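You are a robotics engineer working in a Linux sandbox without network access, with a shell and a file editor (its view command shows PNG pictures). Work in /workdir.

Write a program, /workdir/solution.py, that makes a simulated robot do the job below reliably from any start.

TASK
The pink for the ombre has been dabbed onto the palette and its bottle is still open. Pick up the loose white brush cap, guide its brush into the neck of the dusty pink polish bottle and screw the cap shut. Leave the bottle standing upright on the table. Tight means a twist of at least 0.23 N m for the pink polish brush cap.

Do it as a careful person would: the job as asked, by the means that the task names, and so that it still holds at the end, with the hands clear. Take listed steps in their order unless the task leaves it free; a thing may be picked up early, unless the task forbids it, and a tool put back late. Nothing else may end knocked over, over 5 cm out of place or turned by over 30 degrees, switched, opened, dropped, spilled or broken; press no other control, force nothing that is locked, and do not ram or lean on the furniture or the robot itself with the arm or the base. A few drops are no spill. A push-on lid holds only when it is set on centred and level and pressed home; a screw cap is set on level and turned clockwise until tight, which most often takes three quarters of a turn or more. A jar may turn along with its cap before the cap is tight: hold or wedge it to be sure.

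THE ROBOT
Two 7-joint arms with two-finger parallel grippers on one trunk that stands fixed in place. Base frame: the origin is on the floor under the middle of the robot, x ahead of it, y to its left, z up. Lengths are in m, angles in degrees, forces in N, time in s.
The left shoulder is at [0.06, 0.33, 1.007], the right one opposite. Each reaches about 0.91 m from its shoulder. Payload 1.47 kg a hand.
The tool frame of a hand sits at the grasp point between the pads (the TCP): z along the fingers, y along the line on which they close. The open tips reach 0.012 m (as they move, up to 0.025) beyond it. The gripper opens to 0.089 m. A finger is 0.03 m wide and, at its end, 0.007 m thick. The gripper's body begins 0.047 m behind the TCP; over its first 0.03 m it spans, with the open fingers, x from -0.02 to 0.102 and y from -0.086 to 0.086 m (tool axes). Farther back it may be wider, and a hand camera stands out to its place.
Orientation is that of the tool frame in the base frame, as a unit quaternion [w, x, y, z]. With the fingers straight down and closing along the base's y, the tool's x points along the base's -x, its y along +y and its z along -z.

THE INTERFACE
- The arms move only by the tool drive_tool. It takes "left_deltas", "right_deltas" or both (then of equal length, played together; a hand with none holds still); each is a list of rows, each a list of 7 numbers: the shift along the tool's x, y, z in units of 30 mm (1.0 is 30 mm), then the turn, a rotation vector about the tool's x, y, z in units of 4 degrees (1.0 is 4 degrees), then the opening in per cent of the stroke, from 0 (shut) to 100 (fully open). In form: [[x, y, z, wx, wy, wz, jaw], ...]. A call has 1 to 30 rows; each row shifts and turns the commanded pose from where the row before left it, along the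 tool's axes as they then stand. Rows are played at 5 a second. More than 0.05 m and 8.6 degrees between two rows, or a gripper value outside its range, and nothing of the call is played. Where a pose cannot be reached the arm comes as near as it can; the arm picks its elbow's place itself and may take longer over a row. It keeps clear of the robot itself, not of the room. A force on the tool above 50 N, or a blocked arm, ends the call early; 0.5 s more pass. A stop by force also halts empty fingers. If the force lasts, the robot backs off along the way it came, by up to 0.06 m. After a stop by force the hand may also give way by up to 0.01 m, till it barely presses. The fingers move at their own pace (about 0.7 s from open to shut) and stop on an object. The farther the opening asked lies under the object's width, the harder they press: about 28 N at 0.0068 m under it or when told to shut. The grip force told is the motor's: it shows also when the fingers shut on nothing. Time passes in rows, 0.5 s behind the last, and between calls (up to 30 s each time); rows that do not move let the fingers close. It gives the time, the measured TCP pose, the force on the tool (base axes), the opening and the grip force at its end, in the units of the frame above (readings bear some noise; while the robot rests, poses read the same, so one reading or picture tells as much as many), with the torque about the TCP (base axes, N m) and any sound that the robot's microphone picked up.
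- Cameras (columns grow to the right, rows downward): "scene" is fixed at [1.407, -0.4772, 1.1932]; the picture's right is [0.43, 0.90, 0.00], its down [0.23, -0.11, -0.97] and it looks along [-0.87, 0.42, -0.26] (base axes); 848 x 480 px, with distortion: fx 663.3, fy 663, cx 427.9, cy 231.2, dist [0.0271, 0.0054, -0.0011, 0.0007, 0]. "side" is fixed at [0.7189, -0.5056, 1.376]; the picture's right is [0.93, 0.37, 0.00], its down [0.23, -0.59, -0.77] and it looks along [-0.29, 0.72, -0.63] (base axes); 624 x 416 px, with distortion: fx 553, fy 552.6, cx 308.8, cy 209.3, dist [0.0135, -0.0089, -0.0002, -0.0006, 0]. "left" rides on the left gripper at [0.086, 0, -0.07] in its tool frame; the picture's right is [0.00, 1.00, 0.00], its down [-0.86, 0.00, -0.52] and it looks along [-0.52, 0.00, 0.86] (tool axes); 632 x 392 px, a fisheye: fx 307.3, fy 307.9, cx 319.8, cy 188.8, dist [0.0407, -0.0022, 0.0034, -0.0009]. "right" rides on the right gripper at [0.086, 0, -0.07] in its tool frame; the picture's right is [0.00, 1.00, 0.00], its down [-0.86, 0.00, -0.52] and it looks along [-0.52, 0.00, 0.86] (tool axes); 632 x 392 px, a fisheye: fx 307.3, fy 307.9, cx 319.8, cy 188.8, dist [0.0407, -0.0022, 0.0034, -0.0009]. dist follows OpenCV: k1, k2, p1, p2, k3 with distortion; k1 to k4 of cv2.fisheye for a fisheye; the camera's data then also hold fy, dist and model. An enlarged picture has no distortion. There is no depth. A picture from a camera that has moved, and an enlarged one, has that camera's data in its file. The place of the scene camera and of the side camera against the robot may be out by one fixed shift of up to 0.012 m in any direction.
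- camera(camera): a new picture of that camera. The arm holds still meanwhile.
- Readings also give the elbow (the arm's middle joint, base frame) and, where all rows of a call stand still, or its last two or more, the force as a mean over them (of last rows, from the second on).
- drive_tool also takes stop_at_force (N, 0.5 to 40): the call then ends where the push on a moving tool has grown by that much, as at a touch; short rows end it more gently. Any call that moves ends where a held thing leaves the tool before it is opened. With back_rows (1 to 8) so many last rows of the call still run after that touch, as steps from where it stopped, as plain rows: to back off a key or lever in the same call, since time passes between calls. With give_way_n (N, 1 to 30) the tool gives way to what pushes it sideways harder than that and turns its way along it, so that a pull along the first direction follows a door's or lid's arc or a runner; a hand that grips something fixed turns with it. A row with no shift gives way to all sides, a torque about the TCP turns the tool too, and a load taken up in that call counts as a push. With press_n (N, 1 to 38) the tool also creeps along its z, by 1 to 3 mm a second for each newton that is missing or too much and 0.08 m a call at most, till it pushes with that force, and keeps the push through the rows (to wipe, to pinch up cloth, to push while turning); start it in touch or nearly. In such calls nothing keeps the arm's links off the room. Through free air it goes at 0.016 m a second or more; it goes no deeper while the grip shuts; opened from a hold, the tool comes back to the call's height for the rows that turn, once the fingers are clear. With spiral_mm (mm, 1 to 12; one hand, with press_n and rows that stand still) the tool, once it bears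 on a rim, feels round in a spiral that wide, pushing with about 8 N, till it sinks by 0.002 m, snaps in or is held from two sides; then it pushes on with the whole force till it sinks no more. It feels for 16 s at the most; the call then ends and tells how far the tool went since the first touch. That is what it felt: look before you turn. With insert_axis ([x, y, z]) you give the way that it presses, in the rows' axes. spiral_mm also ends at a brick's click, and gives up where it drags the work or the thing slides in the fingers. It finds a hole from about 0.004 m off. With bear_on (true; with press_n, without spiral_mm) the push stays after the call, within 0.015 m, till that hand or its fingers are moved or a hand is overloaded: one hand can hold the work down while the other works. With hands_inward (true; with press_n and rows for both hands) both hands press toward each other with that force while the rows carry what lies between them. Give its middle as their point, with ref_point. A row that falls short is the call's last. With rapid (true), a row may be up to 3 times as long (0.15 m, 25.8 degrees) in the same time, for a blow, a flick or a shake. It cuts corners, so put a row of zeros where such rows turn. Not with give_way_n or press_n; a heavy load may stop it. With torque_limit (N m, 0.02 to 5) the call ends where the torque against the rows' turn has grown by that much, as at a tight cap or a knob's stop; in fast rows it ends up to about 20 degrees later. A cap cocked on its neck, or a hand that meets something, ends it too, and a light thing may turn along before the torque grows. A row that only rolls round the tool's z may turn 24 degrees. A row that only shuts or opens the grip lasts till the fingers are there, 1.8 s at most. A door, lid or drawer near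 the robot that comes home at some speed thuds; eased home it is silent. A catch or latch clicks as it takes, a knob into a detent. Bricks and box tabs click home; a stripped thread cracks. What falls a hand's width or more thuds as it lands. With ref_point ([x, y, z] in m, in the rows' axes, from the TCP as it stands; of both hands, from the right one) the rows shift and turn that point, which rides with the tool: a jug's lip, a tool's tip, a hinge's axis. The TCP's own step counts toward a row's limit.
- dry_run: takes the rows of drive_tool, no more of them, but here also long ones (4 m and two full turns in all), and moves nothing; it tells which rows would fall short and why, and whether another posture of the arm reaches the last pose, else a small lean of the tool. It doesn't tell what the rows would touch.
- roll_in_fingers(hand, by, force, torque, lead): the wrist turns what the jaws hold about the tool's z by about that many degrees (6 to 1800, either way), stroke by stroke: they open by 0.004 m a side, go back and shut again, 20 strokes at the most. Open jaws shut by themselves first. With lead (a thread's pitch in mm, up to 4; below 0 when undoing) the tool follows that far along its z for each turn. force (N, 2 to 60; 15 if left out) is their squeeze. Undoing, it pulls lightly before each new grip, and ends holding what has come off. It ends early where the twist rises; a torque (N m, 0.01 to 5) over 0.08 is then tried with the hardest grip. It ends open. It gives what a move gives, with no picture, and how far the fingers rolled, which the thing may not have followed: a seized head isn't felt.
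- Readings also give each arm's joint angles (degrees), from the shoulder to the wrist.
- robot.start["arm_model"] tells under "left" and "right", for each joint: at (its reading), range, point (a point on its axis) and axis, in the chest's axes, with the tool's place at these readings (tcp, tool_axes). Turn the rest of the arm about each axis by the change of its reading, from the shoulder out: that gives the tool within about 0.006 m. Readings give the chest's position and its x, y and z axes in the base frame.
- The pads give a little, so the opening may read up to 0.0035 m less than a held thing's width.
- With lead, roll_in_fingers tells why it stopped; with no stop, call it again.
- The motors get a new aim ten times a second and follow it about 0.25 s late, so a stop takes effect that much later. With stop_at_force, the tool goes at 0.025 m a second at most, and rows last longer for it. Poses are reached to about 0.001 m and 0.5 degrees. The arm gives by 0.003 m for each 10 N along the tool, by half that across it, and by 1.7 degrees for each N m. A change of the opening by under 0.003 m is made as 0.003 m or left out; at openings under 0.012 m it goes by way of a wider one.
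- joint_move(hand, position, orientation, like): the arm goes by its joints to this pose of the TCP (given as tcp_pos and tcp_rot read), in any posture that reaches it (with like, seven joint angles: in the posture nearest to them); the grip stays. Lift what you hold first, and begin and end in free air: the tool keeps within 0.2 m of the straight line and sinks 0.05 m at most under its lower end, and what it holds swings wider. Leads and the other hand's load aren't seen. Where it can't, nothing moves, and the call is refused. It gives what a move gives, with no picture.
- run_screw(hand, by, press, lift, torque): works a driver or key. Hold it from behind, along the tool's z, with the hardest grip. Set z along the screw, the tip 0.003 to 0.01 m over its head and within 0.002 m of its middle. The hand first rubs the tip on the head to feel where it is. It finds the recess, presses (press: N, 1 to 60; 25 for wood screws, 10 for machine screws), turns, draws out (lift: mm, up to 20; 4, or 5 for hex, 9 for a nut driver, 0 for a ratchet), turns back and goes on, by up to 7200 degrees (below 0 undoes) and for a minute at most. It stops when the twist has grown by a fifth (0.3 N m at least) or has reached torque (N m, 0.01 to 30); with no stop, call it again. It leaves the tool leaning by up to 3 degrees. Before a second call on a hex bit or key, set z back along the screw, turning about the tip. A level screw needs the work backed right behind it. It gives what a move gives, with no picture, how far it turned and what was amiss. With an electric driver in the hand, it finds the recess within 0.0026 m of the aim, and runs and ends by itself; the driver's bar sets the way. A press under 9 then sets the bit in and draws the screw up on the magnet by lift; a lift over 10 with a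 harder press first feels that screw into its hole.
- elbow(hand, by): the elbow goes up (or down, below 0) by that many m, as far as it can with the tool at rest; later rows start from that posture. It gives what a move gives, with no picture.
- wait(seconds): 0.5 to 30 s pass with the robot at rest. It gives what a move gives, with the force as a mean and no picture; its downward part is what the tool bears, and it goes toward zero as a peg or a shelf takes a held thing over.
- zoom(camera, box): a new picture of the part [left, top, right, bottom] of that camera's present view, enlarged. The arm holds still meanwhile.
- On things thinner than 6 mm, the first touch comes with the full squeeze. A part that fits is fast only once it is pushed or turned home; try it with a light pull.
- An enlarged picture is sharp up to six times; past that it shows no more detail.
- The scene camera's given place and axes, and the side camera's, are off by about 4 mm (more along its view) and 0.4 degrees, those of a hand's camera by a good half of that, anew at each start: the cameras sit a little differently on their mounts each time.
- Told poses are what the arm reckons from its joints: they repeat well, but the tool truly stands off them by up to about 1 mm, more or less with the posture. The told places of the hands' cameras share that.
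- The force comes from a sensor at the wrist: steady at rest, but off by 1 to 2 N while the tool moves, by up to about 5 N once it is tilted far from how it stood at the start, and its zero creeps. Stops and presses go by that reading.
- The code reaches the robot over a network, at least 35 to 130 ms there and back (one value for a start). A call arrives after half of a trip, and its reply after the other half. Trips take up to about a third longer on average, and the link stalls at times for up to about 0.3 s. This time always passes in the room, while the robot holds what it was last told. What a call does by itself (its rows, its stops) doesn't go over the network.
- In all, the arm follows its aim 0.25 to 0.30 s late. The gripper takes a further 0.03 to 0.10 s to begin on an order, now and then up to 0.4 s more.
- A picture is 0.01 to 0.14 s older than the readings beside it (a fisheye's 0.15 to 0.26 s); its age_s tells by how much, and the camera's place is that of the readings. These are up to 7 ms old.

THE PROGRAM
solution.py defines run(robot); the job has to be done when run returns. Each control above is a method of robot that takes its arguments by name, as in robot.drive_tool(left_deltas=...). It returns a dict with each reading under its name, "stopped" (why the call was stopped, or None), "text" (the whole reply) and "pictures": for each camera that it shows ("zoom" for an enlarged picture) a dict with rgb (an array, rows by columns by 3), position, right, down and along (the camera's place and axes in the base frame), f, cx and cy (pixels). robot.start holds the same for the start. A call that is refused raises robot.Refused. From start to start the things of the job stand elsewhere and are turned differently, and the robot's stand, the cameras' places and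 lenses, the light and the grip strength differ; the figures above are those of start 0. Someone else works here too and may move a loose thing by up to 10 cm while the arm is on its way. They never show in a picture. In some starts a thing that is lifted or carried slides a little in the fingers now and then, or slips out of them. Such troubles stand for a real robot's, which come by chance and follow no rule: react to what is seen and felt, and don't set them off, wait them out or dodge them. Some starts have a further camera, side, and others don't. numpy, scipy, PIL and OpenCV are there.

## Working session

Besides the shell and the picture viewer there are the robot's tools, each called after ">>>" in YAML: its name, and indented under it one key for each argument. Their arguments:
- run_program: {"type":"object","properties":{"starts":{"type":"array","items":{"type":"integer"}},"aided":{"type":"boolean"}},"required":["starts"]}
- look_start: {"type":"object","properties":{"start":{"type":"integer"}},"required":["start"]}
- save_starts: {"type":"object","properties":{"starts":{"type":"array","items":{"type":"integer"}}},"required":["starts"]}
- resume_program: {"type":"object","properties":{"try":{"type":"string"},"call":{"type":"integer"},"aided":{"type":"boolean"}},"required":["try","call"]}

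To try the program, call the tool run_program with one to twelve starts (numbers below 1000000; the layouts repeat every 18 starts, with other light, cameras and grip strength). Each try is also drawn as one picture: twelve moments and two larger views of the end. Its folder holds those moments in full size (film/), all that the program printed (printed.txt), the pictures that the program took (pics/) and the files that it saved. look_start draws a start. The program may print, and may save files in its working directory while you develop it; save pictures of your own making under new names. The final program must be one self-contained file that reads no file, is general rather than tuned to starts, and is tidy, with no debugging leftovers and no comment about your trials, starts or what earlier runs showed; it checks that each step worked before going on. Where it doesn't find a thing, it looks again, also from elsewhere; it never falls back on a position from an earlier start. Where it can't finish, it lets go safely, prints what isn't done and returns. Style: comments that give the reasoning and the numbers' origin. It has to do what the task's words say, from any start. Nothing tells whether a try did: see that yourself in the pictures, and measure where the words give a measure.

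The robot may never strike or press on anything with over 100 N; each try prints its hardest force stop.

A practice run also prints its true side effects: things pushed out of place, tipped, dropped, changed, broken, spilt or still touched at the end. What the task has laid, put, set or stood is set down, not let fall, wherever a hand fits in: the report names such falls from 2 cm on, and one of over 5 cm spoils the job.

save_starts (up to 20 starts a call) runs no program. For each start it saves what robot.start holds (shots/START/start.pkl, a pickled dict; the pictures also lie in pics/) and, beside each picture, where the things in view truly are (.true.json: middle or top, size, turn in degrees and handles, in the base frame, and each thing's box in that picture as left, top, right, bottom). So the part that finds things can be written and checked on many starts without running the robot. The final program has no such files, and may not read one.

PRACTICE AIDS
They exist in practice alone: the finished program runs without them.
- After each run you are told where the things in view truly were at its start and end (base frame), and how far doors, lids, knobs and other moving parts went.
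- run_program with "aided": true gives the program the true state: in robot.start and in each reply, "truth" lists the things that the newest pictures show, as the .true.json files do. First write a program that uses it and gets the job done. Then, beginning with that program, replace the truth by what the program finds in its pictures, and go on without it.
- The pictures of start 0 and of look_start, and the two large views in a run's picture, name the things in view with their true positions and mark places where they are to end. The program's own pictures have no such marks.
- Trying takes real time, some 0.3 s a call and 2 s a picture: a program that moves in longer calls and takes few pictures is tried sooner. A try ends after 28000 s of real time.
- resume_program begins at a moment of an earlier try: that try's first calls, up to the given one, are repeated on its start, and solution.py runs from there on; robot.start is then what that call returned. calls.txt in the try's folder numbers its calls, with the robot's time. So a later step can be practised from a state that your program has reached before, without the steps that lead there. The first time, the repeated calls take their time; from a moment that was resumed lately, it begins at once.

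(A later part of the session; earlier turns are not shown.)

```bash
cd /workdir; ls; wc -l dev/main.py; python3 dev/sum.py 035
```

```text
__pycache__
dev
pics
runs
shots
solution.py
start0
1126 dev/main.py
035_start100 t=216.0 g=28 
    misfit [0.8, 1.0, 1.0] depth [(8.2, 8.7)] went [[-0.4, 1.8, -0.1]] Frange [4.2 1.9 1.7] early max 0.08 peak 0.346 ['447 0.3460767947008211 2'] [] []
035_start101 t=342.2 g=24 take_bottle=2 straddle=2 carry_bottle=2 search_cap=3 grab_cap=4 lay_cap_handy=1 recover=2
    misfit [0.9, 1.1, 1.4] depth [(-0.3, 6.6)] went [[-1.0, -1.9, -6.6]] Frange [3.6 4.5 1.8] early max 0.12 peak 0.327 ['456 0.3271143136213155 2'] [] ['the right hand lost what it held']
035_start102 t=251.2 g=28 carry_bottle=2
    misfit [1.1, 1.8, 2.1] depth [(1.0, 7.9)] went [[0.8, 2.9, -6.6]] Frange [2.3 2.3 1.3] early max 0.06 peak 0.357 ['459 0.3568818715018344 2'] [] []
035_start103 t=231.2 g=28 carry_bottle=2
    misfit [0.6, 1.0, 1.2] depth [(0.9, 7.8)] went [[-0.2, 3.1, -6.6]] Frange [3.3 2.5 0.9] early max 0.09 peak 0.36 ['447 0.35968641257049805 2'] [] []
035_start104 t=78.2 g=28 carry_bottle=1 search_cap=2 grab_cap=2 lay_cap_handy=1 recover=1
    misfit [] depth [] went [] Frange [0. 0. 0.] early max 0.0 peak 0.0 [] ['Not done: the right hand did not get to [ 0.56 -0.32  0.97] (None)'] ['the right hand lost what it held']
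035_start105 t=209.4 g=28 
    misfit [0.9, 0.9, 0.9] depth [(1.1, 7.9)] went [[-0.7, 1.7, -6.5]] Frange [2.7 1.5 2.2] early max 0.06 peak 0.318 ['444 0.31825398970725655 2'] [] []
035_start106 t=200.4 g=28 
    misfit [0.6, 0.7, 0.7] depth [(1.1, 8.1)] went [[0.2, 0.3, -6.6]] Frange [3.4 1.9 2. ] early max 0.08 peak 0.367 ['444 0.3669850526670102 2'] [] []
035_start107 t=220.2 g=28 
    misfit [0.5, 0.8, 0.8] depth [(1.0, 7.5)] went [[-1.6, 0.9, -6.9]] Frange [4.  2.8 1.5] early max 0.08 peak 0.338 ['453 0.3380123754899073 2'] [] []
035_start108 t=200.2 g=24 
    misfit [0.5, 1.0, 1.1] depth [(0.6, 7.4)] went [[-0.4, 1.7, -6.6]] Frange [3.6 2.7 1.4] early max 0.06 peak 0.388 ['444 0.3875500339324823 2'] [] []
035_start109 t=227.2 g=23 carry_bottle=2
    misfit [0.3, 0.6, 0.6] depth [(-0.5, 6.2)] went [[-0.3, 2.4, -6.5]] Frange [4.4 3.1 2.7] early max 0.05 peak 0.332 ['474 0.3324746946129289 2'] [] []
035_start110 t=249.4 g=28 carry_bottle=2
    misfit [0.4, 1.2, 1.2] depth [(1.2, 7.7)] went [[-0.5, 1.6, -6.6]] Frange [3.8 3.4 1. ] early max 0.1 peak 0.386 ['489 0.3855650011762484 2'] [] []
035_start111 t=80.9 g=0 straddle=8
    misfit [] depth [] went [] Frange [0. 0. 0.] early max 0.0 peak 0.0 [] ['Not done: the left hand did not get hold of the bottle'] ['the left hand did not get hold of the bottle']
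```

```bash
cd /workdir; sed -n 1,420p dev/main.py
```

```text
"""Screw the loose white brush cap onto the open pink polish bottle.

The left hand holds the bottle low on its body, standing on the table. The right
hand takes the lying cap at a slant, rolls half a turn so that the brush hangs
down, aims it with both hand cameras, sets the cap on and turns it in strokes
about the bottle's axis. The left wrist's sensor, which is at rest, reads the twist.

Lengths are in m, angles in degrees, forces in N, all in the base frame.
"""
from collections import namedtuple
from contextlib import suppress
from itertools import product

import cv2
import numpy as np
from scipy.optimize import least_squares, minimize
from scipy.spatial.transform import Rotation

UP = np.array([0.0, 0.0, 1.0])

# The things' shapes, measured in enlarged pictures.
BOTTLE_HEIGHT = 0.055
BOTTLE_WIDTH = 0.033
BOTTLE_PROFILE = ((0.001, 0.0145), (0.004, 0.0156), (0.029, 0.0156), (0.036, 0.0147),  # (height,
                  (0.039, 0.0135), (0.042, 0.0100), (0.044, 0.0058), (0.053, 0.0058))  # pink radius)
MOUTH_RADIUS = 0.0045
CAP_RADIUS = 0.0118
CAP_TOP = 0.0675        # from the brush's tip to the cap's closed end
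CAP_RIM = 0.0345        # from the brush's tip to the cap's rim
BRISTLES = 0.0137       # the pink end of the brush; a black ferrule of 7 mm follows it
TIP_RADIUS = 0.0015
RIM_HEIGHT = 0.0465     # of the cap's rim over the table, where the thread begins
CLOSED_RIM = 0.0432     # and where it ends
THREAD = 450            # the turn between the two
PITCH = (RIM_HEIGHT - CLOSED_RIM) * 360 / THREAD

# The gripper. Its fingers swing on links, so their tips advance as they shut.
STROKE = 0.089
HALF_FINGER = 0.015
FINGER_THICKNESS = 0.007
SHOULDERS = {"left": np.array([0.06, 0.33]), "right": np.array([0.06, -0.33])}

# A hand's attitude is a heading (where the fingers point, seen from above; 0 is ahead, 90 to
# the left) and a dip below the level. A slant is a heading less the bearing from the shoulder.
HOLD_SLANT, HOLD_DIP = -30, 25  # flat, yet the gripper's body clears the table
PICK_DIP, HANG_DIP = 40, 50     # a cap taken lying hangs straight down after half a roll
STROKE_FROM, STROKE_TO = 83, 35  # slants: beyond the first the arm is at its end, under the second
#                                  the wrist is nearly straight and the hands come close
WORK_SPOT = np.array([0.63, 0.04])  # as far from the table's edge as both arms work well

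TIGHT = 0.23      # N m, from the task
SEAT_TWIST = 0.1  # four times the sensor's noise of 0.025; down to its seat the cap runs free
TWIST_AIM = 0.30  # three times that noise over TIGHT; from about 0.35 on the bottle turns in the pads


class Trouble(Exception):
    """A step did not work out; the text says which."""


class Slipped(Trouble):
    """What a hand held has left its fingers."""


# ---------------------------------------------------------------- geometry

def unit(vector):
    return vector / np.linalg.norm(vector)


def turned(axis, degrees):
    return Rotation.from_rotvec(np.asarray(axis) * np.radians(degrees)).as_matrix()


def level(heading):
    return np.array([np.cos(np.radians(heading)), np.sin(np.radians(heading)), 0.0])


def heading_of(vector):
    return np.degrees(np.arctan2(vector[1], vector[0]))


def wrapped(degrees):
    return (degrees + 180) % 360 - 180


def flat_distance(a, b):
    return np.linalg.norm(a[:2] - b[:2])


def attitude(heading, dip, camera_up=True):
    """Tool axes (as columns) with the pads side by side and the camera above or below."""
    cos, sin = np.cos(np.radians(dip)), np.sin(np.radians(dip))
    z = level(heading) * cos - UP * sin
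    x = (UP * cos + level(heading) * sin) * (1 if camera_up else -1)
    return np.column_stack([x, np.cross(z, x), z])


def tip_reach(opening):
    """How far the tips lie beyond the TCP: 12 mm when open, 25 mm when shut."""
    return np.sqrt(0.0547 ** 2 - (0.035 - (STROKE - opening) / 2) ** 2) - 0.030


def low_corner(opening):
    """The fingers' corner that is nearest the table while the camera is up (tool axes)."""
    return np.array([-HALF_FINGER, 0.0, tip_reach(opening)])


def circle(radius, count):
    angles = np.linspace(0, 2 * np.pi, count, endpoint=False)
    return radius * np.column_stack([np.cos(angles), np.sin(angles), np.zeros(count)])


def meeting_point(lines):
    """The point nearest to all (origin, direction) lines, and how far it misses them."""
    across = [np.eye(3) - np.outer(d, d) for _, d in lines]
    point = np.linalg.solve(sum(across), sum(a @ o for a, (o, _) in zip(across, lines)))
    return point, max(np.linalg.norm(a @ (point - o)) for a, (o, _) in zip(across, lines))


BOTTLE_SKIN = np.vstack([circle(radius, 36) + height * UP for height, radius in BOTTLE_PROFILE])


# ---------------------------------------------------------------- pictures

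class View:
    """A picture with its camera's model and its colours freed of the camera's cast."""

    def __init__(self, picture):
        self.position = np.asarray(picture["position"], float)
        self.axes = np.array([unit(np.asarray(picture[k], float)) for k in ("right", "down", "along")])
        self.focal = np.array([picture["f"], picture.get("fy", picture["f"])])
        self.centre = np.array([picture["cx"], picture["cy"]])
        self.dist = np.asarray(picture.get("dist", np.zeros(5)), float)
        self.fisheye = picture.get("model") == "fisheye"
        self.size = np.array(picture["rgb"].shape[1::-1])
        # Table, walls and robot are white or grey, so the brighter part of any picture is neutral.
        rgb = cv2.GaussianBlur(picture["rgb"].astype(np.float32), (0, 0), 0.8)
        pixels = rgb[::4, ::4].reshape(-1, 3)
        unclipped = pixels[pixels.max(axis=1) < 250]
        pixels = unclipped if len(unclipped) > len(pixels) / 10 else pixels
        bright = pixels.min(axis=1)
        white = np.median(pixels[bright >= np.percentile(bright, 60)], axis=0)
        red, green, blue = np.moveaxis(rgb / np.maximum(white, 1), 2, 0)
        self.brightness = green
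        # The polish reads 0.12 to 0.2 here, anything grey under 0.03. Its blue lies a little
        # over its green, which parts it from wood, brass and copper.
        self.redness = (red - green) / (red + green + 0.1)
        self.blueness = (blue - green) / (red + green + 0.1)

    def project(self, points):
        local = (np.atleast_2d(points) - self.position) @ self.axes.T
        if self.fisheye:
            radius = np.hypot(local[:, 0], local[:, 1]) + 1e-12
            angle = np.arctan2(radius, local[:, 2])
            flat = local[:, :2] * (angle * np.polyval([*self.dist[::-1], 1], angle ** 2) / radius)[:, None]
        else:
            flat = cv2.projectPoints(local, np.zeros(3), np.zeros(3), np.eye(3), self.dist)[0][:, 0]
        return self.centre + self.focal * flat

    def rays(self, pixels):
        flat = (np.atleast_2d(pixels) - self.centre) / self.focal
        if self.fisheye:
            radius = angle = np.linalg.norm(flat, axis=1) + 1e-12
            for _ in range(10):
                angle = radius / np.polyval([*self.dist[::-1], 1], angle ** 2)
            local = np.column_stack([flat * (np.sin(angle) / radius)[:, None], np.cos(angle)])
        else:
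            flat = cv2.undistortPoints(flat[:, None], np.eye(3), self.dist)[:, 0]
            local = np.column_stack([flat, np.ones(len(flat))])
        return (local / np.linalg.norm(local, axis=1, keepdims=True)) @ self.axes

    def on_plane(self, pixels, point, normal):
        rays = self.rays(pixels)
        return self.position + rays * ((point - self.position) @ normal / (rays @ normal))[:, None]

    def sample(self, image, points):
        """The image's values where these points appear; 0 outside of it."""
        at = self.project(points).astype(np.float32)
        return cv2.remap(image, at[None], None, cv2.INTER_LINEAR)[0]

    def pink_blobs(self, least=25):
        """The pixels of each pink patch, highlights filled in, that the frame doesn't cut."""
        mask = ((self.redness > 0.07) & (self.blueness > -0.01)).astype(np.uint8)
        mask = cv2.morphologyEx(mask, cv2.MORPH_CLOSE, np.ones((3, 3), np.uint8))
        for outline in cv2.findContours(mask, cv2.RETR_EXTERNAL, cv2.CHAIN_APPROX_SIMPLE)[0]:
            corner, extent = np.reshape(cv2.boundingRect(outline), (2, 2))
            if cv2.contourArea(outline) < least or corner.min() < 1 or (corner + extent >= self.size).any():
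                continue
            patch = np.zeros(extent[::-1], np.uint8)
            cv2.drawContours(patch, [outline - corner], -1, 1, cv2.FILLED)
            pixels = np.argwhere(patch)[:, ::-1] + corner
            if 0.085 < np.median(self.redness[pixels[:, 1], pixels[:, 0]]) < 0.26:  # redder: another polish
                yield pixels


def bottles_in(view):
    """The foot of each pink patch that has the upright bottle's shape, best match first.

    The patch's width gives the range and its upper end the height. Its lower end only serves
    as a check, since glass seen from above mirrors the table and loses its colour.
    """
    found = []
    for pixels in view.pink_blobs(least=60):
        rays = view.rays(pixels)
        ahead = unit(rays.mean(axis=0))
        side = unit(np.cross(ahead, UP))
        frame = np.array([side, np.cross(side, ahead)])
        seen = rays @ frame.T / (rays @ ahead)[:, None]
        low, high = seen.min(axis=0), seen.max(axis=0)
        width = high[0] - low[0] + 0.5 / view.focal[0]
        distance, shift = 2 * BOTTLE_PROFILE[1][1] / width, np.zeros(2)
        if not 0.06 < distance < 2.0:
            continue
        for _ in range(5):
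            foot = view.position + distance * (ahead + shift @ frame) - 0.03 * UP
            skin = foot + BOTTLE_SKIN - view.position
            model = skin @ frame.T / (skin @ ahead)[:, None]
            shift += [(low[0] + high[0] - model[:, 0].min() - model[:, 0].max()) / 2, high[1] - model[:, 1].max()]
            distance *= np.ptp(model[:, 0]) / width
        hull = cv2.convexHull(view.project(foot + BOTTLE_SKIN).astype(np.float32))
        filled = len(pixels) / cv2.contourArea(hull)
        tall = (high[1] - low[1]) / np.ptp(model[:, 1])
        body = np.vstack([foot + height * UP + across * side
                          for height in (0.024, 0.030, 0.036) for across in (-0.010, -0.005, 0, 0.005, 0.010)])
        pink = np.mean(view.sample(view.redness, body) > 0.07)
        in_reach = 0.3 < foot[0] < 1.0 and abs(foot[1]) < 0.55 and 0.55 < foot[2] < 0.95
        if in_reach and 0.6 < filled < 1.1 and 0.7 < tall < 1.15 and pink > 0.75:
            found.append((abs(filled - 0.88) + abs(tall - 0.95), foot))
    return [foot for _, foot in sorted(found, key=lambda entry: entry[0])]


def bottle_in_any(views):
    """The bottle's foot by the most cameras that agree on it, or None."""
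    middle = 0.03 * UP
    sightings = [(view, foot + middle) for view in views for foot in bottles_in(view)]
    best, votes = None, 0
    for view, point in sightings:
        lines = {view: (view.position, unit(point - view.position))}
        for other, guess in sightings:
            line = (other.position, unit(guess - other.position))
            if other in lines or abs(line[1] @ lines[view][1]) > 0.98:
                continue
            # The fixed cameras may be 12 mm out, and a range from a few pixels' width by a fifth.
            crossing, miss = meeting_point([lines[view], line])
            if miss < 0.015 and all(np.linalg.norm(crossing - p) < 0.2 * np.linalg.norm(p - v.position)
                                    for v, p in ((view, point), (other, guess))):
                lines[other] = line
        if len(lines) > votes:
            votes = len(lines)
            best = (meeting_point(list(lines.values()))[0] if votes > 1 else point) - middle
    return best


def closed_bottles_in(view, table):
    """The foot of each pink patch that looks like the closed bottle, upright, from above.

    The cap may hide all of the pink but a crescent of the shoulder. Its notch is the cap's rim.
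    """
    for pixels in view.pink_blobs(least=60):
        points = view.on_plane(pixels, (table + CLOSED_RIM) * UP, UP)
        away = level(heading_of(points.mean(axis=0) - view.position))
        side = np.cross(away, UP)
        middle = ((points @ side).min() + (points @ side).max()) / 2
        across, along = points @ side - middle, points @ away
        notch, *horns = (along[part].max(initial=-np.inf)
                         for part in (np.abs(across) < 0.002, across < -0.008, across > 0.008))
        if 0.024 < np.ptp(across) < 0.035 and 0.002 < min(horns) - notch < 0.02:
            yield middle * side + (notch + CAP_RADIUS) * away + table * UP


def mouth_in(view, foot):
    """The middle of the bottle's mouth, seen from above, or None if it does not lie open.

    The lip looks pink and the wall just inside of it grey, so the mouth is the level circle
    of about the known size across which the redness falls most.
    """
    guess = foot + BOTTLE_HEIGHT * UP
    outer, inner = circle(MOUTH_RADIUS + 0.0002, 60), circle(MOUTH_RADIUS - 0.0002, 60)
    basis = np.array([[1.0, 0, 0], [0, 1.0, 0], unit(guess - view.position)]) / 1000

    def flatness(millimetres):
        middle = guess + np.asarray(millimetres) @ basis
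        fall = view.sample(view.redness, middle + outer) - view.sample(view.redness, middle + inner)
        return -np.clip(fall, -0.1, 0.1).mean()

    steps = np.arange(-4.5, 4.6, 0.3)
    start = min(product(steps, steps, (-4, 0, 4)), key=flatness)
    simplex = start + np.vstack([np.zeros(3), np.diag([0.2, 0.2, 2.0])])
    fit = minimize(flatness, start, method="Nelder-Mead", options={"initial_simplex": simplex, "xatol": 0.01})
    return view.on_plane(view.project(guess + fit.x @ basis), guess, UP)[0] if fit.fun < -0.04 else None


def neck_in(view, foot):
    """A point of the neck's middle line, from a view from the side, or None.

    Only its bearing from the camera is measured; it is put at the range of the expected foot.
    """
    side = unit(np.cross(foot - view.position, UP))
    across, middles = np.arange(-0.012, 0.012, 0.0001), []
    for height in np.arange(0.045, 0.057, 0.0005):
        pink = across[view.sample(view.redness, foot + height * UP + np.outer(across, side)) > 0.06]
        if len(pink) and 0.0108 < np.ptp(pink) < 0.0142:  # the neck's width, with and without its thread
            middles.append((pink.min() + pink.max()) / 2)
    return foot + 0.05 * UP + np.median(middles) * side if len(middles) >= 5 else None


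def streaks_in(view, point, normal):
    """Each pink patch of the bristles' size in a plane: (middle, direction, its ends' distances)."""
    for pixels in view.pink_blobs():
        points = view.on_plane(pixels, point, normal)
        middle = points.mean(axis=0)
        directions = np.linalg.svd(points - middle, full_matrices=False)[2]
        along, across = ((points - middle) @ directions[:2].T).T
        if 0.7 * BRISTLES < np.ptp(along) < 1.4 * BRISTLES and np.ptp(across) < 0.45 * np.ptp(along):
            yield middle, directions[0], along.max()
            yield middle, -directions[0], -along.min()


def lying_cap_in(view, table):
    """The tip of the lying cap's brush and the way it points, or None.

    The white cap hardly shows on the white table. Its pink bristles do, and the black ferrule
    behind them tells them from other pink things and tells which end is which.
    """
    best, most = None, 0.25  # the ferrule is darker than its surround by 0.3 to 0.7, shadows by under 0.2
    for middle, way, end in streaks_in(view, (table + CAP_RADIUS) * UP, UP):
        tip, side = middle + end * way, np.cross(way, UP)

        def shade(near, far, across):
            line = tip - np.outer(np.linspace(near, far, 6), way) + across * side
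            return np.median(view.sample(view.brightness, line))

        # The ferrule is glossy, so its darkest line counts.
        ferrule = min(shade(0.0155, 0.0195, across) for across in np.linspace(-0.001, 0.001, 5))
        around = min(shade(0.0155, 0.0195, 0.004), shade(0.0155, 0.0195, -0.004), shade(0.024, 0.031, 0))
        body = tip - np.outer(np.linspace(CAP_RIM + 0.004, CAP_TOP - 0.004, 8), way)
        white = np.median(np.abs(view.sample(view.redness, body))) < 0.04 \
            and np.median(view.sample(view.brightness, body)) > 0.45
        contrast = 1 - ferrule / max(around, 0.01)
        if white and contrast > most:
            best, most = (tip, way), contrast
    return best


def held_brush_in(view, tip, way):
    """The brush near where it is expected: the middle of its round end and its direction, or None.

    Both lie in a plane through the expected brush, so only their look from the camera counts.
    """
    normal = unit(np.cross(np.cross(way, tip - view.position), way))
    slant = abs(unit(tip - view.position) @ normal)  # seen aslant, the round end's outline reaches farther
    found = [(middle + (end - TIP_RADIUS / slant) * direction, direction)
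             for middle, direction, end in streaks_in(view, tip, normal) if direction @ way > 0.8]
    found = [entry for entry in found if np.linalg.norm(entry[0] - tip) < 0.02]
    return min(found, key=lambda entry: np.linalg.norm(entry[0] - tip), default=None)


Look = namedtuple("Look", "position rotation left_eye left_brush right_eye right_brush neck")


def reckon(looks, mouth_seen, tip, way, table):
    """Fit the brush in the right hand (tool axes) and the mouth (base frame) to all looks.

    Each camera's place is out by some 2 mm, as much as the brush may miss by, so those errors
    are fitted too. Every term is divided by its likely error. Gives tip, way, mouth and misfit.
    """
    def sideways(point, eye, seen):
        return np.cross(point - eye, unit(seen))

    def misfits(x):
        end, direction, mouth, left_error, right_error = x[:3], unit(x[3:6]), x[6:9], x[9:12], x[12:15]
        eye = looks[0].left_eye
        terms = [left_error / 0.003, right_error / 0.002, [(np.linalg.norm(x[3:6]) - 1) / 0.01],
                 (end - tip) / 0.02, (direction - way) / 0.3,
                 [end[1] / 0.001, direction[1] / 0.02],  # the pads hold the cap in their middle plane
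                 [(mouth[2] - table - BOTTLE_HEIGHT) / 0.0015],
                 (mouth - mouth_seen) / 0.005,
                 sideways(mouth, eye + left_error, mouth_seen - eye) / 0.0001]
        for look, wobble in zip(looks, x[15:].reshape(-1, 3)):
            # The tool stands a little off its reading, differently in each posture. The aim
            # starts from the last one, so that one sets the frame.
            terms.append(wobble / (0.00005 if look is looks[-1] else 0.0004))
            point = look.position + wobble + look.rotation @ end
            right_eye = look.right_eye + wobble + look.rotation @ right_error
            for told, true, (seen, line) in ((look.left_eye, look.left_eye + left_error, look.left_brush),
                                             (look.right_eye, right_eye, look.right_brush)):
                terms.append(sideways(point, true, seen - told) / 0.0003)
                terms.append([unit(np.cross(seen - told, line)) @ look.rotation @ direction / 0.008])
            if look.neck is not None:
                terms.append([unit(np.cross(look.neck - look.right_eye, UP)) @ (mouth - right_eye) / 0.0003])
        return np.concatenate(terms)

    start = np.concatenate([tip - TIP_RADIUS * way, way, mouth_seen, np.zeros(6 + 3 * len(looks))])
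    fit = least_squares(misfits, start, x_scale=0.001)
    way = unit(fit.x[3:6])
    return fit.x[:3] + TIP_RADIUS * way, way, fit.x[6:9], np.abs(fit.fun).max()


# ---------------------------------------------------------------- the arms

class Arm:
    """One arm. Rows move the commanded pose, so that is kept here beside the measured one."""

    def __init__(self, robot, readings, side):
        self.robot, self.readings, self.side = robot, readings, side
        self.aim = self.pose
        self.opening = min(self.read("gripper_width"), STROKE)
        self.holding = False
        self.lens = View(robot.start["pictures"][side])
        position, rotation = self.pose
        self.mount = (self.lens.position - position) @ rotation, self.lens.axes @ rotation

    def read(self, name):
        value = self.readings[f"{self.side}_{name}"]
        return np.array(value, float) if np.ndim(value) else value

    @property
    def pose(self):
        w, x, y, z = self.read("tcp_rot")
        return self.read("tcp_pos"), Rotation.from_quat([x, y, z, w]).as_matrix()
```

```bash
cd /workdir; sed -n 420,800p dev/main.py
```

```text
        return self.read("tcp_pos"), Rotation.from_quat([x, y, z, w]).as_matrix()

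    @property
    def camera_down(self):
        return self.aim[1][2, 0] < -0.3

    def bearing(self, point):
        return heading_of(point[:2] - SHOULDERS[self.side])

    def rows(self, poses):
        """The argument whose rows lead from the commanded pose through these poses."""
        return {f"{self.side}_deltas": [
            [*map(float, (to - at) @ axes / 0.03),
             *map(float, Rotation.from_matrix(axes.T @ next_axes).as_rotvec(degrees=True) / 4),
             float(100 * self.opening / STROKE)]
            for (at, axes), (to, next_axes) in zip([self.aim, *poses], poses)]}

    def reaches(self, *poses):
        return "every row is in reach" in self.robot.dry_run(**self.rows(poses))["text"]

    def follow(self, poses, **options):
        """Drive through the poses. Gives why that ended early, or None."""
        for first in range(0, len(poses), 30):
            part = poses[first:first + 30]
            reply = self.robot.drive_tool(**self.rows(part), **options)
            self.readings.update(reply)
            self.aim = self.pose if reply["stopped"] else part[-1]
            if self.holding and self.read("gripper_width") < 0.012:  # half of the cap's width
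                self.holding = False
                raise Slipped(f"the {self.side} hand lost what it held")
            if reply["stopped"]:
                return reply["stopped"]
        return None

    def line(self, position, rotation, step, turn):
        """Poses along the straight way to a pose, at most a step and a turn apart."""
        at, axes = self.aim
        spin = np.zeros(3) if rotation is None else Rotation.from_matrix(axes.T @ rotation).as_rotvec(degrees=True)
        count = int(max(np.linalg.norm(position - at) / step, np.linalg.norm(spin) / turn)) + 1
        return [(at + (position - at) * part, axes @ turned(spin, part)) for part in np.arange(1, count + 1) / count]

    def go(self, position, rotation=None, step=0.025, turn=7):
        """Move through free air; anything but arriving is trouble."""
        rotation = self.aim[1] if rotation is None else rotation
        for _ in range(2):  # the arm may lag where it has to swing its elbow
            stopped = self.follow(self.line(position, rotation, step, turn))
            if not stopped and np.linalg.norm(self.pose[0] - position) < 0.004:
                return
        if stopped or np.linalg.norm(self.pose[0] - position) > 0.015:
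            raise Trouble(f"the {self.side} hand did not get to {np.round(position, 3)} ({stopped})")

    def shift(self, by, step=0.025):
        self.go(self.aim[0] + by, step=step)

    def feel(self, position, force=4, step=0.004):
        """Move slowly till something is touched; tells whether it was."""
        return bool(self.follow(self.line(position, None, step, turn=2), stop_at_force=force))

    def settle(self, position):
        """Poses are reached to a millimetre but read to a tenth, so correct by the reading."""
        for _ in range(3):
            error = position - self.pose[0]
            if np.linalg.norm(error) < 0.0004:
                break
            self.shift(0.7 * error)

    def swing(self, pivot, degrees, rise=0.0, turn=4):
        """Turn the hand about the upright line through a point."""
        at, axes = self.aim
        count = int(np.ceil(abs(degrees) / turn))
        spins = [(turned(UP, degrees * part), rise * part) for part in np.arange(1, count + 1) / count]
        stopped = self.follow([(pivot + spin @ (at - pivot) + lift * UP, spin @ axes) for spin, lift in spins])
        if stopped:
            raise Trouble(f"the {self.side} hand could not turn ({stopped})")

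    def open(self, opening):
        """Open the fingers. A hold on a fixed thing shifts the commanded pose, so that is taken anew."""
        self.opening, self.holding = opening, False
        self.follow([self.aim])
        self.rest()

    def shut(self, width):
        """Shut the fingers; tells whether they came to rest on a thing of that width."""
        self.opening = 0.0
        self.follow([self.aim])
        self.follow([self.aim] * 2)
        self.holding = abs(self.read("gripper_width") - width) < 0.0045
        return self.holding

    def rest(self):
        """Stand still in free air, where the measured pose is the commanded one, and take that anew."""
        self.follow([self.aim])
        self.aim = self.pose

    def twist_about(self, pivot):
        """The moment on the tool about the upright line through a point."""
        return (self.read("moment") + np.cross(self.pose[0] - pivot, self.read("ft_force")))[2]

    def pixel_of(self, point):
        position, rotation = self.pose
        self.lens.position, self.lens.axes = position + rotation @ self.mount[0], self.mount[1] @ rotation.T
        return self.lens.project(point)[0]

    def zoom(self, middle, half):
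        """An enlarged square of the camera's view, kept inside of its frame."""
        half = int(min(half, self.lens.size[1] / 2 - 1))
        x, y = (int(v) for v in np.clip(middle, half, self.lens.size - half - 1))
        reply = self.robot.zoom(camera=self.side, box=[x - half, y - half, x + half, y + half])
        return View(reply["pictures"]["zoom"])

    def look_at(self, point, radius):
        """An enlarged picture of what lies within a radius of the point."""
        middle = self.pixel_of(point)
        half = self.lens.focal[0] * np.arctan(radius / np.linalg.norm(point - self.lens.position))
        return self.zoom(middle, max(half, 50))  # 50: six times, the sharpest

    def scan(self, first):
        """The camera's whole view in enlarged, overlapping squares, from those near a point on."""
        start = self.pixel_of(first)
        middles = [self.lens.size * part for part in product((0.18, 0.39, 0.61, 0.82), (0.3, 0.7))]
        for middle in [start, *sorted(middles, key=lambda middle: np.linalg.norm(middle - start))]:
            yield self.zoom(middle, 115)


# ---------------------------------------------------------------- the job

# How the lying cap is taken. Sense 1: its brush points ahead of the hand. Lean: a turn about its axis.
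Grasp = namedtuple("Grasp", "arm heading dip lean sense")


class Job:
    # The bottle's axis crosses the left fingers' middle line 11 mm behind their tips and 21 mm
    # over the table: the pads span the body, and stay under the right hand's fingers.
    HOLD_POINT = np.array([0.0, 0.0, tip_reach(0.032) - 0.011])
    HOLD_HEIGHT = 0.021
    HOLD_OPENING = 0.06
    CAP_OPENING = 0.036  # 6 mm a side: a finger fits between the cap and what lies next to it
    CAP_GRIP = CAP_TOP - 0.012  # from the brush's tip to the middle of the pads' touch

    def __init__(self, robot):
        self.robot = robot
        self.readings = dict(robot.start)
        self.left, self.right = Arm(robot, self.readings, "left"), Arm(robot, self.readings, "right")
        self.foot = None            # where the bottle stands
        self.table = None           # the height of its top, once that has been touched
        self.cap = None             # the lying cap as last seen: its brush's tip and the way that points
        self.cap_hint = None        # where it left the fingers
        self.brush = None           # tip and way of the held brush, in the right tool's axes
        self.on_neck = False        # the right hand is at the cap, whose brush is in the bottle
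        self.screwed = 0            # by how much it has been turned
        self.capped = False         # the cap is on and tight

    # ---- the bottle

    def hold_heading(self, foot):
        return self.left.bearing(foot) + HOLD_SLANT

    def hold_pose(self, foot, back=0.0, above=0.0):
        heading = self.hold_heading(foot)
        rotation = attitude(heading, HOLD_DIP)
        point = foot + (self.HOLD_HEIGHT + above) * UP - back * level(heading)
        return point - rotation @ self.HOLD_POINT, rotation

    def foot_in_hand(self):
        position, rotation = self.left.pose
        return np.append((position + rotation @ self.HOLD_POINT)[:2], self.table)

    def work_place(self):
        """The bottle is closed where it stands if both arms have all their moves there."""
        handy = (flat_distance(self.foot, SHOULDERS["right"]) < 0.70
                 and flat_distance(self.foot, SHOULDERS["left"]) < 0.76 and self.foot[1] > -0.1)
        return self.foot if handy else np.append(WORK_SPOT, self.table)

    def see_bottle(self, radius):
        """Look at the bottle's place with the left camera; gives the foot seen there, or None."""
        view = self.left.look_at(self.foot + 0.035 * UP, radius)
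        feet = closed_bottles_in(view, self.table) if self.capped else bottles_in(view)
        if self.table is not None:  # its height gives a better range than the bottle's width
            feet = [view.on_plane(view.project(foot + 0.04 * UP), (self.table + 0.04) * UP, UP)[0] - 0.04 * UP
                    for foot in feet]
        return min(feet, key=lambda seen: np.linalg.norm(seen - self.foot), default=None)

    def search_bottle(self):
        """Look with every camera, and with the left hand's from further places."""
        for heading in (None, -45, -80, -15):
            if heading is not None:
                self.left.go(np.array([0.45, 0.2, 1.0]), attitude(heading, 30))
            foot = bottle_in_any([View(self.robot.camera(camera=name)["pictures"][name])
                                  for name in self.robot.start["pictures"]])
            if foot is not None:
                return foot if self.table is None else np.append(foot[:2], self.table)
        raise Trouble("the pink bottle was not found")

    def take_bottle(self):
        """Close the left hand on the standing bottle. Every stage looks anew, as it may be moved."""
        left = self.left
        self.park(self.right)
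        for back in (0.0, 0.05) * 4:  # a finger may land on the lying cap; coming from behind, it pushes that aside
            if self.foot is None:
                self.foot = self.search_bottle()
            left.opening = self.HOLD_OPENING
            left.go(*self.hold_pose(self.foot, back=0.09, above=0.13))
            seen = self.see_bottle(0.13)
            if seen is None:
                self.foot = self.search_bottle()
                continue
            self.foot = seen
            left.go(*self.hold_pose(self.foot, back=0.02, above=0.065))
            seen = self.see_bottle(0.045)
            if seen is not None and np.linalg.norm(seen - self.foot) < 0.025 and self.straddle(seen, back):
                return
            left.shift(0.07 * UP)
        raise Trouble("the left hand did not get hold of the bottle")

    def straddle(self, foot, back):
        """Lower the open fingers beside or behind the bottle till they touch the table, then take it."""
        left = self.left
        left.go(*self.hold_pose(foot, back, above=0.06))
        touched = left.feel(self.hold_pose(foot, back, above=-0.025)[0])
        position, rotation = left.pose
        table = (position + rotation @ low_corner(self.HOLD_OPENING))[2]
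        if not touched or abs(table - foot[2]) > 0.012:  # that was not the table
            return False
        self.foot, self.table = np.append(foot[:2], table), table
        left.go(*self.hold_pose(self.foot, back))
        if back and left.feel(self.hold_pose(self.foot)[0]):
            return False
        return self.close_on_bottle()

    def close_on_bottle(self):
        """With the bottle between the open fingers: centre them on it, shut them and check the width."""
        foot = self.see_bottle(0.04)
        if foot is None or np.linalg.norm(foot - self.foot) > 0.015:
            return False
        self.left.go(*self.hold_pose(foot), step=0.004)
        if self.left.shut(BOTTLE_WIDTH):
            self.foot = self.foot_in_hand()
        else:
            self.left.open(self.HOLD_OPENING)
        return self.left.holding

    def carry_bottle(self, place):
        """Carry the held bottle upright and low to a place, stand it there and open the fingers."""
        left = self.left
        try:
            left.shift(0.012 * UP, step=0.004)  # over the flat things on the table
            left.go(*self.hold_pose(np.append(place[:2], self.table), above=0.012), step=0.012, turn=3)
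            left.feel(left.aim[0] - 0.02 * UP, step=0.002)
        except Slipped:
            pass  # it now stands by the fingers, short of the place
        left.open(self.HOLD_OPENING)
        self.foot = self.foot_in_hand()

    def hold_bottle(self, place=None):
        """Have the left hand hold the bottle at a place, by default where it can be worked on."""
        for _ in range(4):
            if not self.left.holding:
                self.take_bottle()
            goal = self.work_place() if place is None else place
            if flat_distance(self.foot, goal) < 0.025:
                return
            self.carry_bottle(goal)  # letting go stands it flat, however it has slid in the fingers
            if not self.close_on_bottle():
                self.leave_bottle()
        raise Trouble("the bottle could not be carried")

    def leave_bottle(self):
        """Let go and draw the left hand back to where its camera overlooks the bottle."""
        left = self.left
        if left.pose[0][2] < self.table + 0.1:
            left.open(self.HOLD_OPENING)
            left.shift(0.02 * UP - 0.05 * level(self.hold_heading(self.foot)), step=0.01)
            left.go(*self.hold_pose(self.foot, back=0.16, above=0.16))

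    def find_mouth(self):
        return mouth_in(self.left.look_at(self.foot + BOTTLE_HEIGHT * UP, 0.016), self.foot)

    # ---- the lying cap

    def park(self, arm):
        """Put a hand on its own side, camera up, high over all that stands on the table."""
        sign = 1 if arm is self.right else -1
        place = np.array([0.56, -0.32 * sign, 0.97])
        arm.opening = self.CAP_OPENING
        if arm.read("joint angles")[6] > 0:  # the shortest turn might wind the last joint to its end
            arm.go(place, attitude(10 * sign, 80))
        arm.go(place, attitude(90 if arm is self.right else -60, PICK_DIP))

    def lookouts(self):
        """Go from one viewpoint to the next, giving the arm whose camera is there."""
        left, right = self.left, self.right
        self.park(right)
        yield right
        yield left
        for heading in (90, 45):
            right.go(self.foot - 0.16 * level(heading) + 0.17 * UP, attitude(heading, PICK_DIP))
            yield right
        self.park(right)
        self.leave_bottle()  # the cap may lie under that hand
        yield left
        self.park(left)
        yield left
        for place, heading in (([0.55, -0.1, 0.97], 70), ([0.5, -0.5, 0.97], 60), ([0.5, -0.25, 0.97], 10)):
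            right.go(np.array(place), attitude(heading, PICK_DIP))
            yield right

    def search_cap(self):
        first = np.append(WORK_SPOT + [0.05, -0.2], self.table) if self.cap_hint is None else self.cap_hint
        for arm in self.lookouts():
            for view in arm.scan(first):
                cap = lying_cap_in(view, self.table)
                if cap is not None:
                    return cap
        raise Trouble("the brush cap was not found")

    def cap_middle(self):
        return self.cap[0] - self.CAP_GRIP * self.cap[1]

    def grasp_pose(self, middle, heading, dip, lean=0.0, above=0.0):
        """The pads' low corners go 2 mm over the table; the steeper the hand, the farther back they lie."""
        tilt = turned(level(heading), lean)
        rotation = tilt @ attitude(heading, dip)
        depth = CAP_RADIUS - 0.002 - (self.CAP_OPENING / 2 + FINGER_THICKNESS) * abs(np.sin(np.radians(lean)))
        corner = (np.append(middle[:2], self.table + CAP_RADIUS + above) - depth * tilt @ UP
                  - HALF_FINGER * (dip - 45) / 45 * level(heading))
        return corner - rotation @ low_corner(2 * CAP_RADIUS), rotation

    def grab_cap(self, grasp):
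        """Take the lying cap, looking twice on the way down. Tells whether the hand holds it."""
        arm = grasp.arm

        def pose(above):
            return self.grasp_pose(self.cap_middle(), heading_of(grasp.sense * self.cap[1]),
                                   grasp.dip, grasp.lean, above)

        arm.opening = self.CAP_OPENING
        for above, radius, allowed in ((0.09, 0.08, 0.03), (0.04, 0.045, 0.008)):
            arm.go(*pose(above))
            (tip, way), self.cap_hint = self.cap, self.cap_middle()
            self.cap = lying_cap_in(arm.look_at(tip - 0.03 * way, radius), self.table)
            if self.cap is None or np.linalg.norm(self.cap[0] - tip) > allowed or self.cap[1] @ way < 0.95:
                arm.shift((0.1 - above) * UP)
                return False
        arm.go(*pose(0.03))
        arm.feel(pose(0)[0])
        if np.linalg.norm(arm.pose[0] - pose(0)[0]) < 0.005 and arm.shut(2 * CAP_RADIUS):
            return True
        arm.open(self.CAP_OPENING)
        arm.shift(0.1 * UP)
        return False

    def hanging_grasp(self):
        """The right hand's grasp from which the brush can be hung, clear of the left hand, or None."""
        middle, heading = self.cap_middle(), heading_of(self.cap[1])
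        if (50 < heading < 125 and middle[1] < self.work_place()[1] - 0.055 and flat_distance(middle, self.foot) > 0.09
                and self.right.reaches(*(self.grasp_pose(middle, heading, PICK_DIP, above=h) for h in (0.09, 0)))):
            return Grasp(self.right, heading, PICK_DIP, 0, 1)
        return None

    def laying_place(self):
        """A place to the bottle's right, at which the cap is easily taken and far from the table's edge."""
        return np.array([WORK_SPOT[0] + 0.015, min(self.foot[1], self.work_place()[1]) - 0.15, self.table])

    def laying_poses(self, grasp, final):
        """From over the cap, turning in two halves to the final heading, to over the laying place."""
        start, end = self.cap_middle(), self.laying_place()
        return [self.grasp_pose(start + part * (end - start), grasp.heading + part * (final - grasp.heading),
                                grasp.dip, (1 - part) * grasp.lean, above=0.07) for part in (0, 0.5, 1)]

    def laying_grasps(self):
        """Grasps of either hand that bring the cap to the laying place, each with its final heading.

        Best are those from straight above that can also turn the brush to the left. Failing
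        that the cap is only brought nearer, and turned in the next round. A lean of 14 degrees
        gives 5 cm more reach and still has the pads 4 mm past the cap's middle.
        """
        middle = self.cap_middle()
        for lean, turning, dip, arm, sense in product((0, 14, -14), (True, False), (90, 70, 55),
                                                      (self.right, self.left), (1, -1)):
            slant = wrapped(heading_of(sense * self.cap[1]) - arm.bearing(middle))
            grasp = Grasp(arm, arm.bearing(middle) + slant, dip, lean, sense)
```

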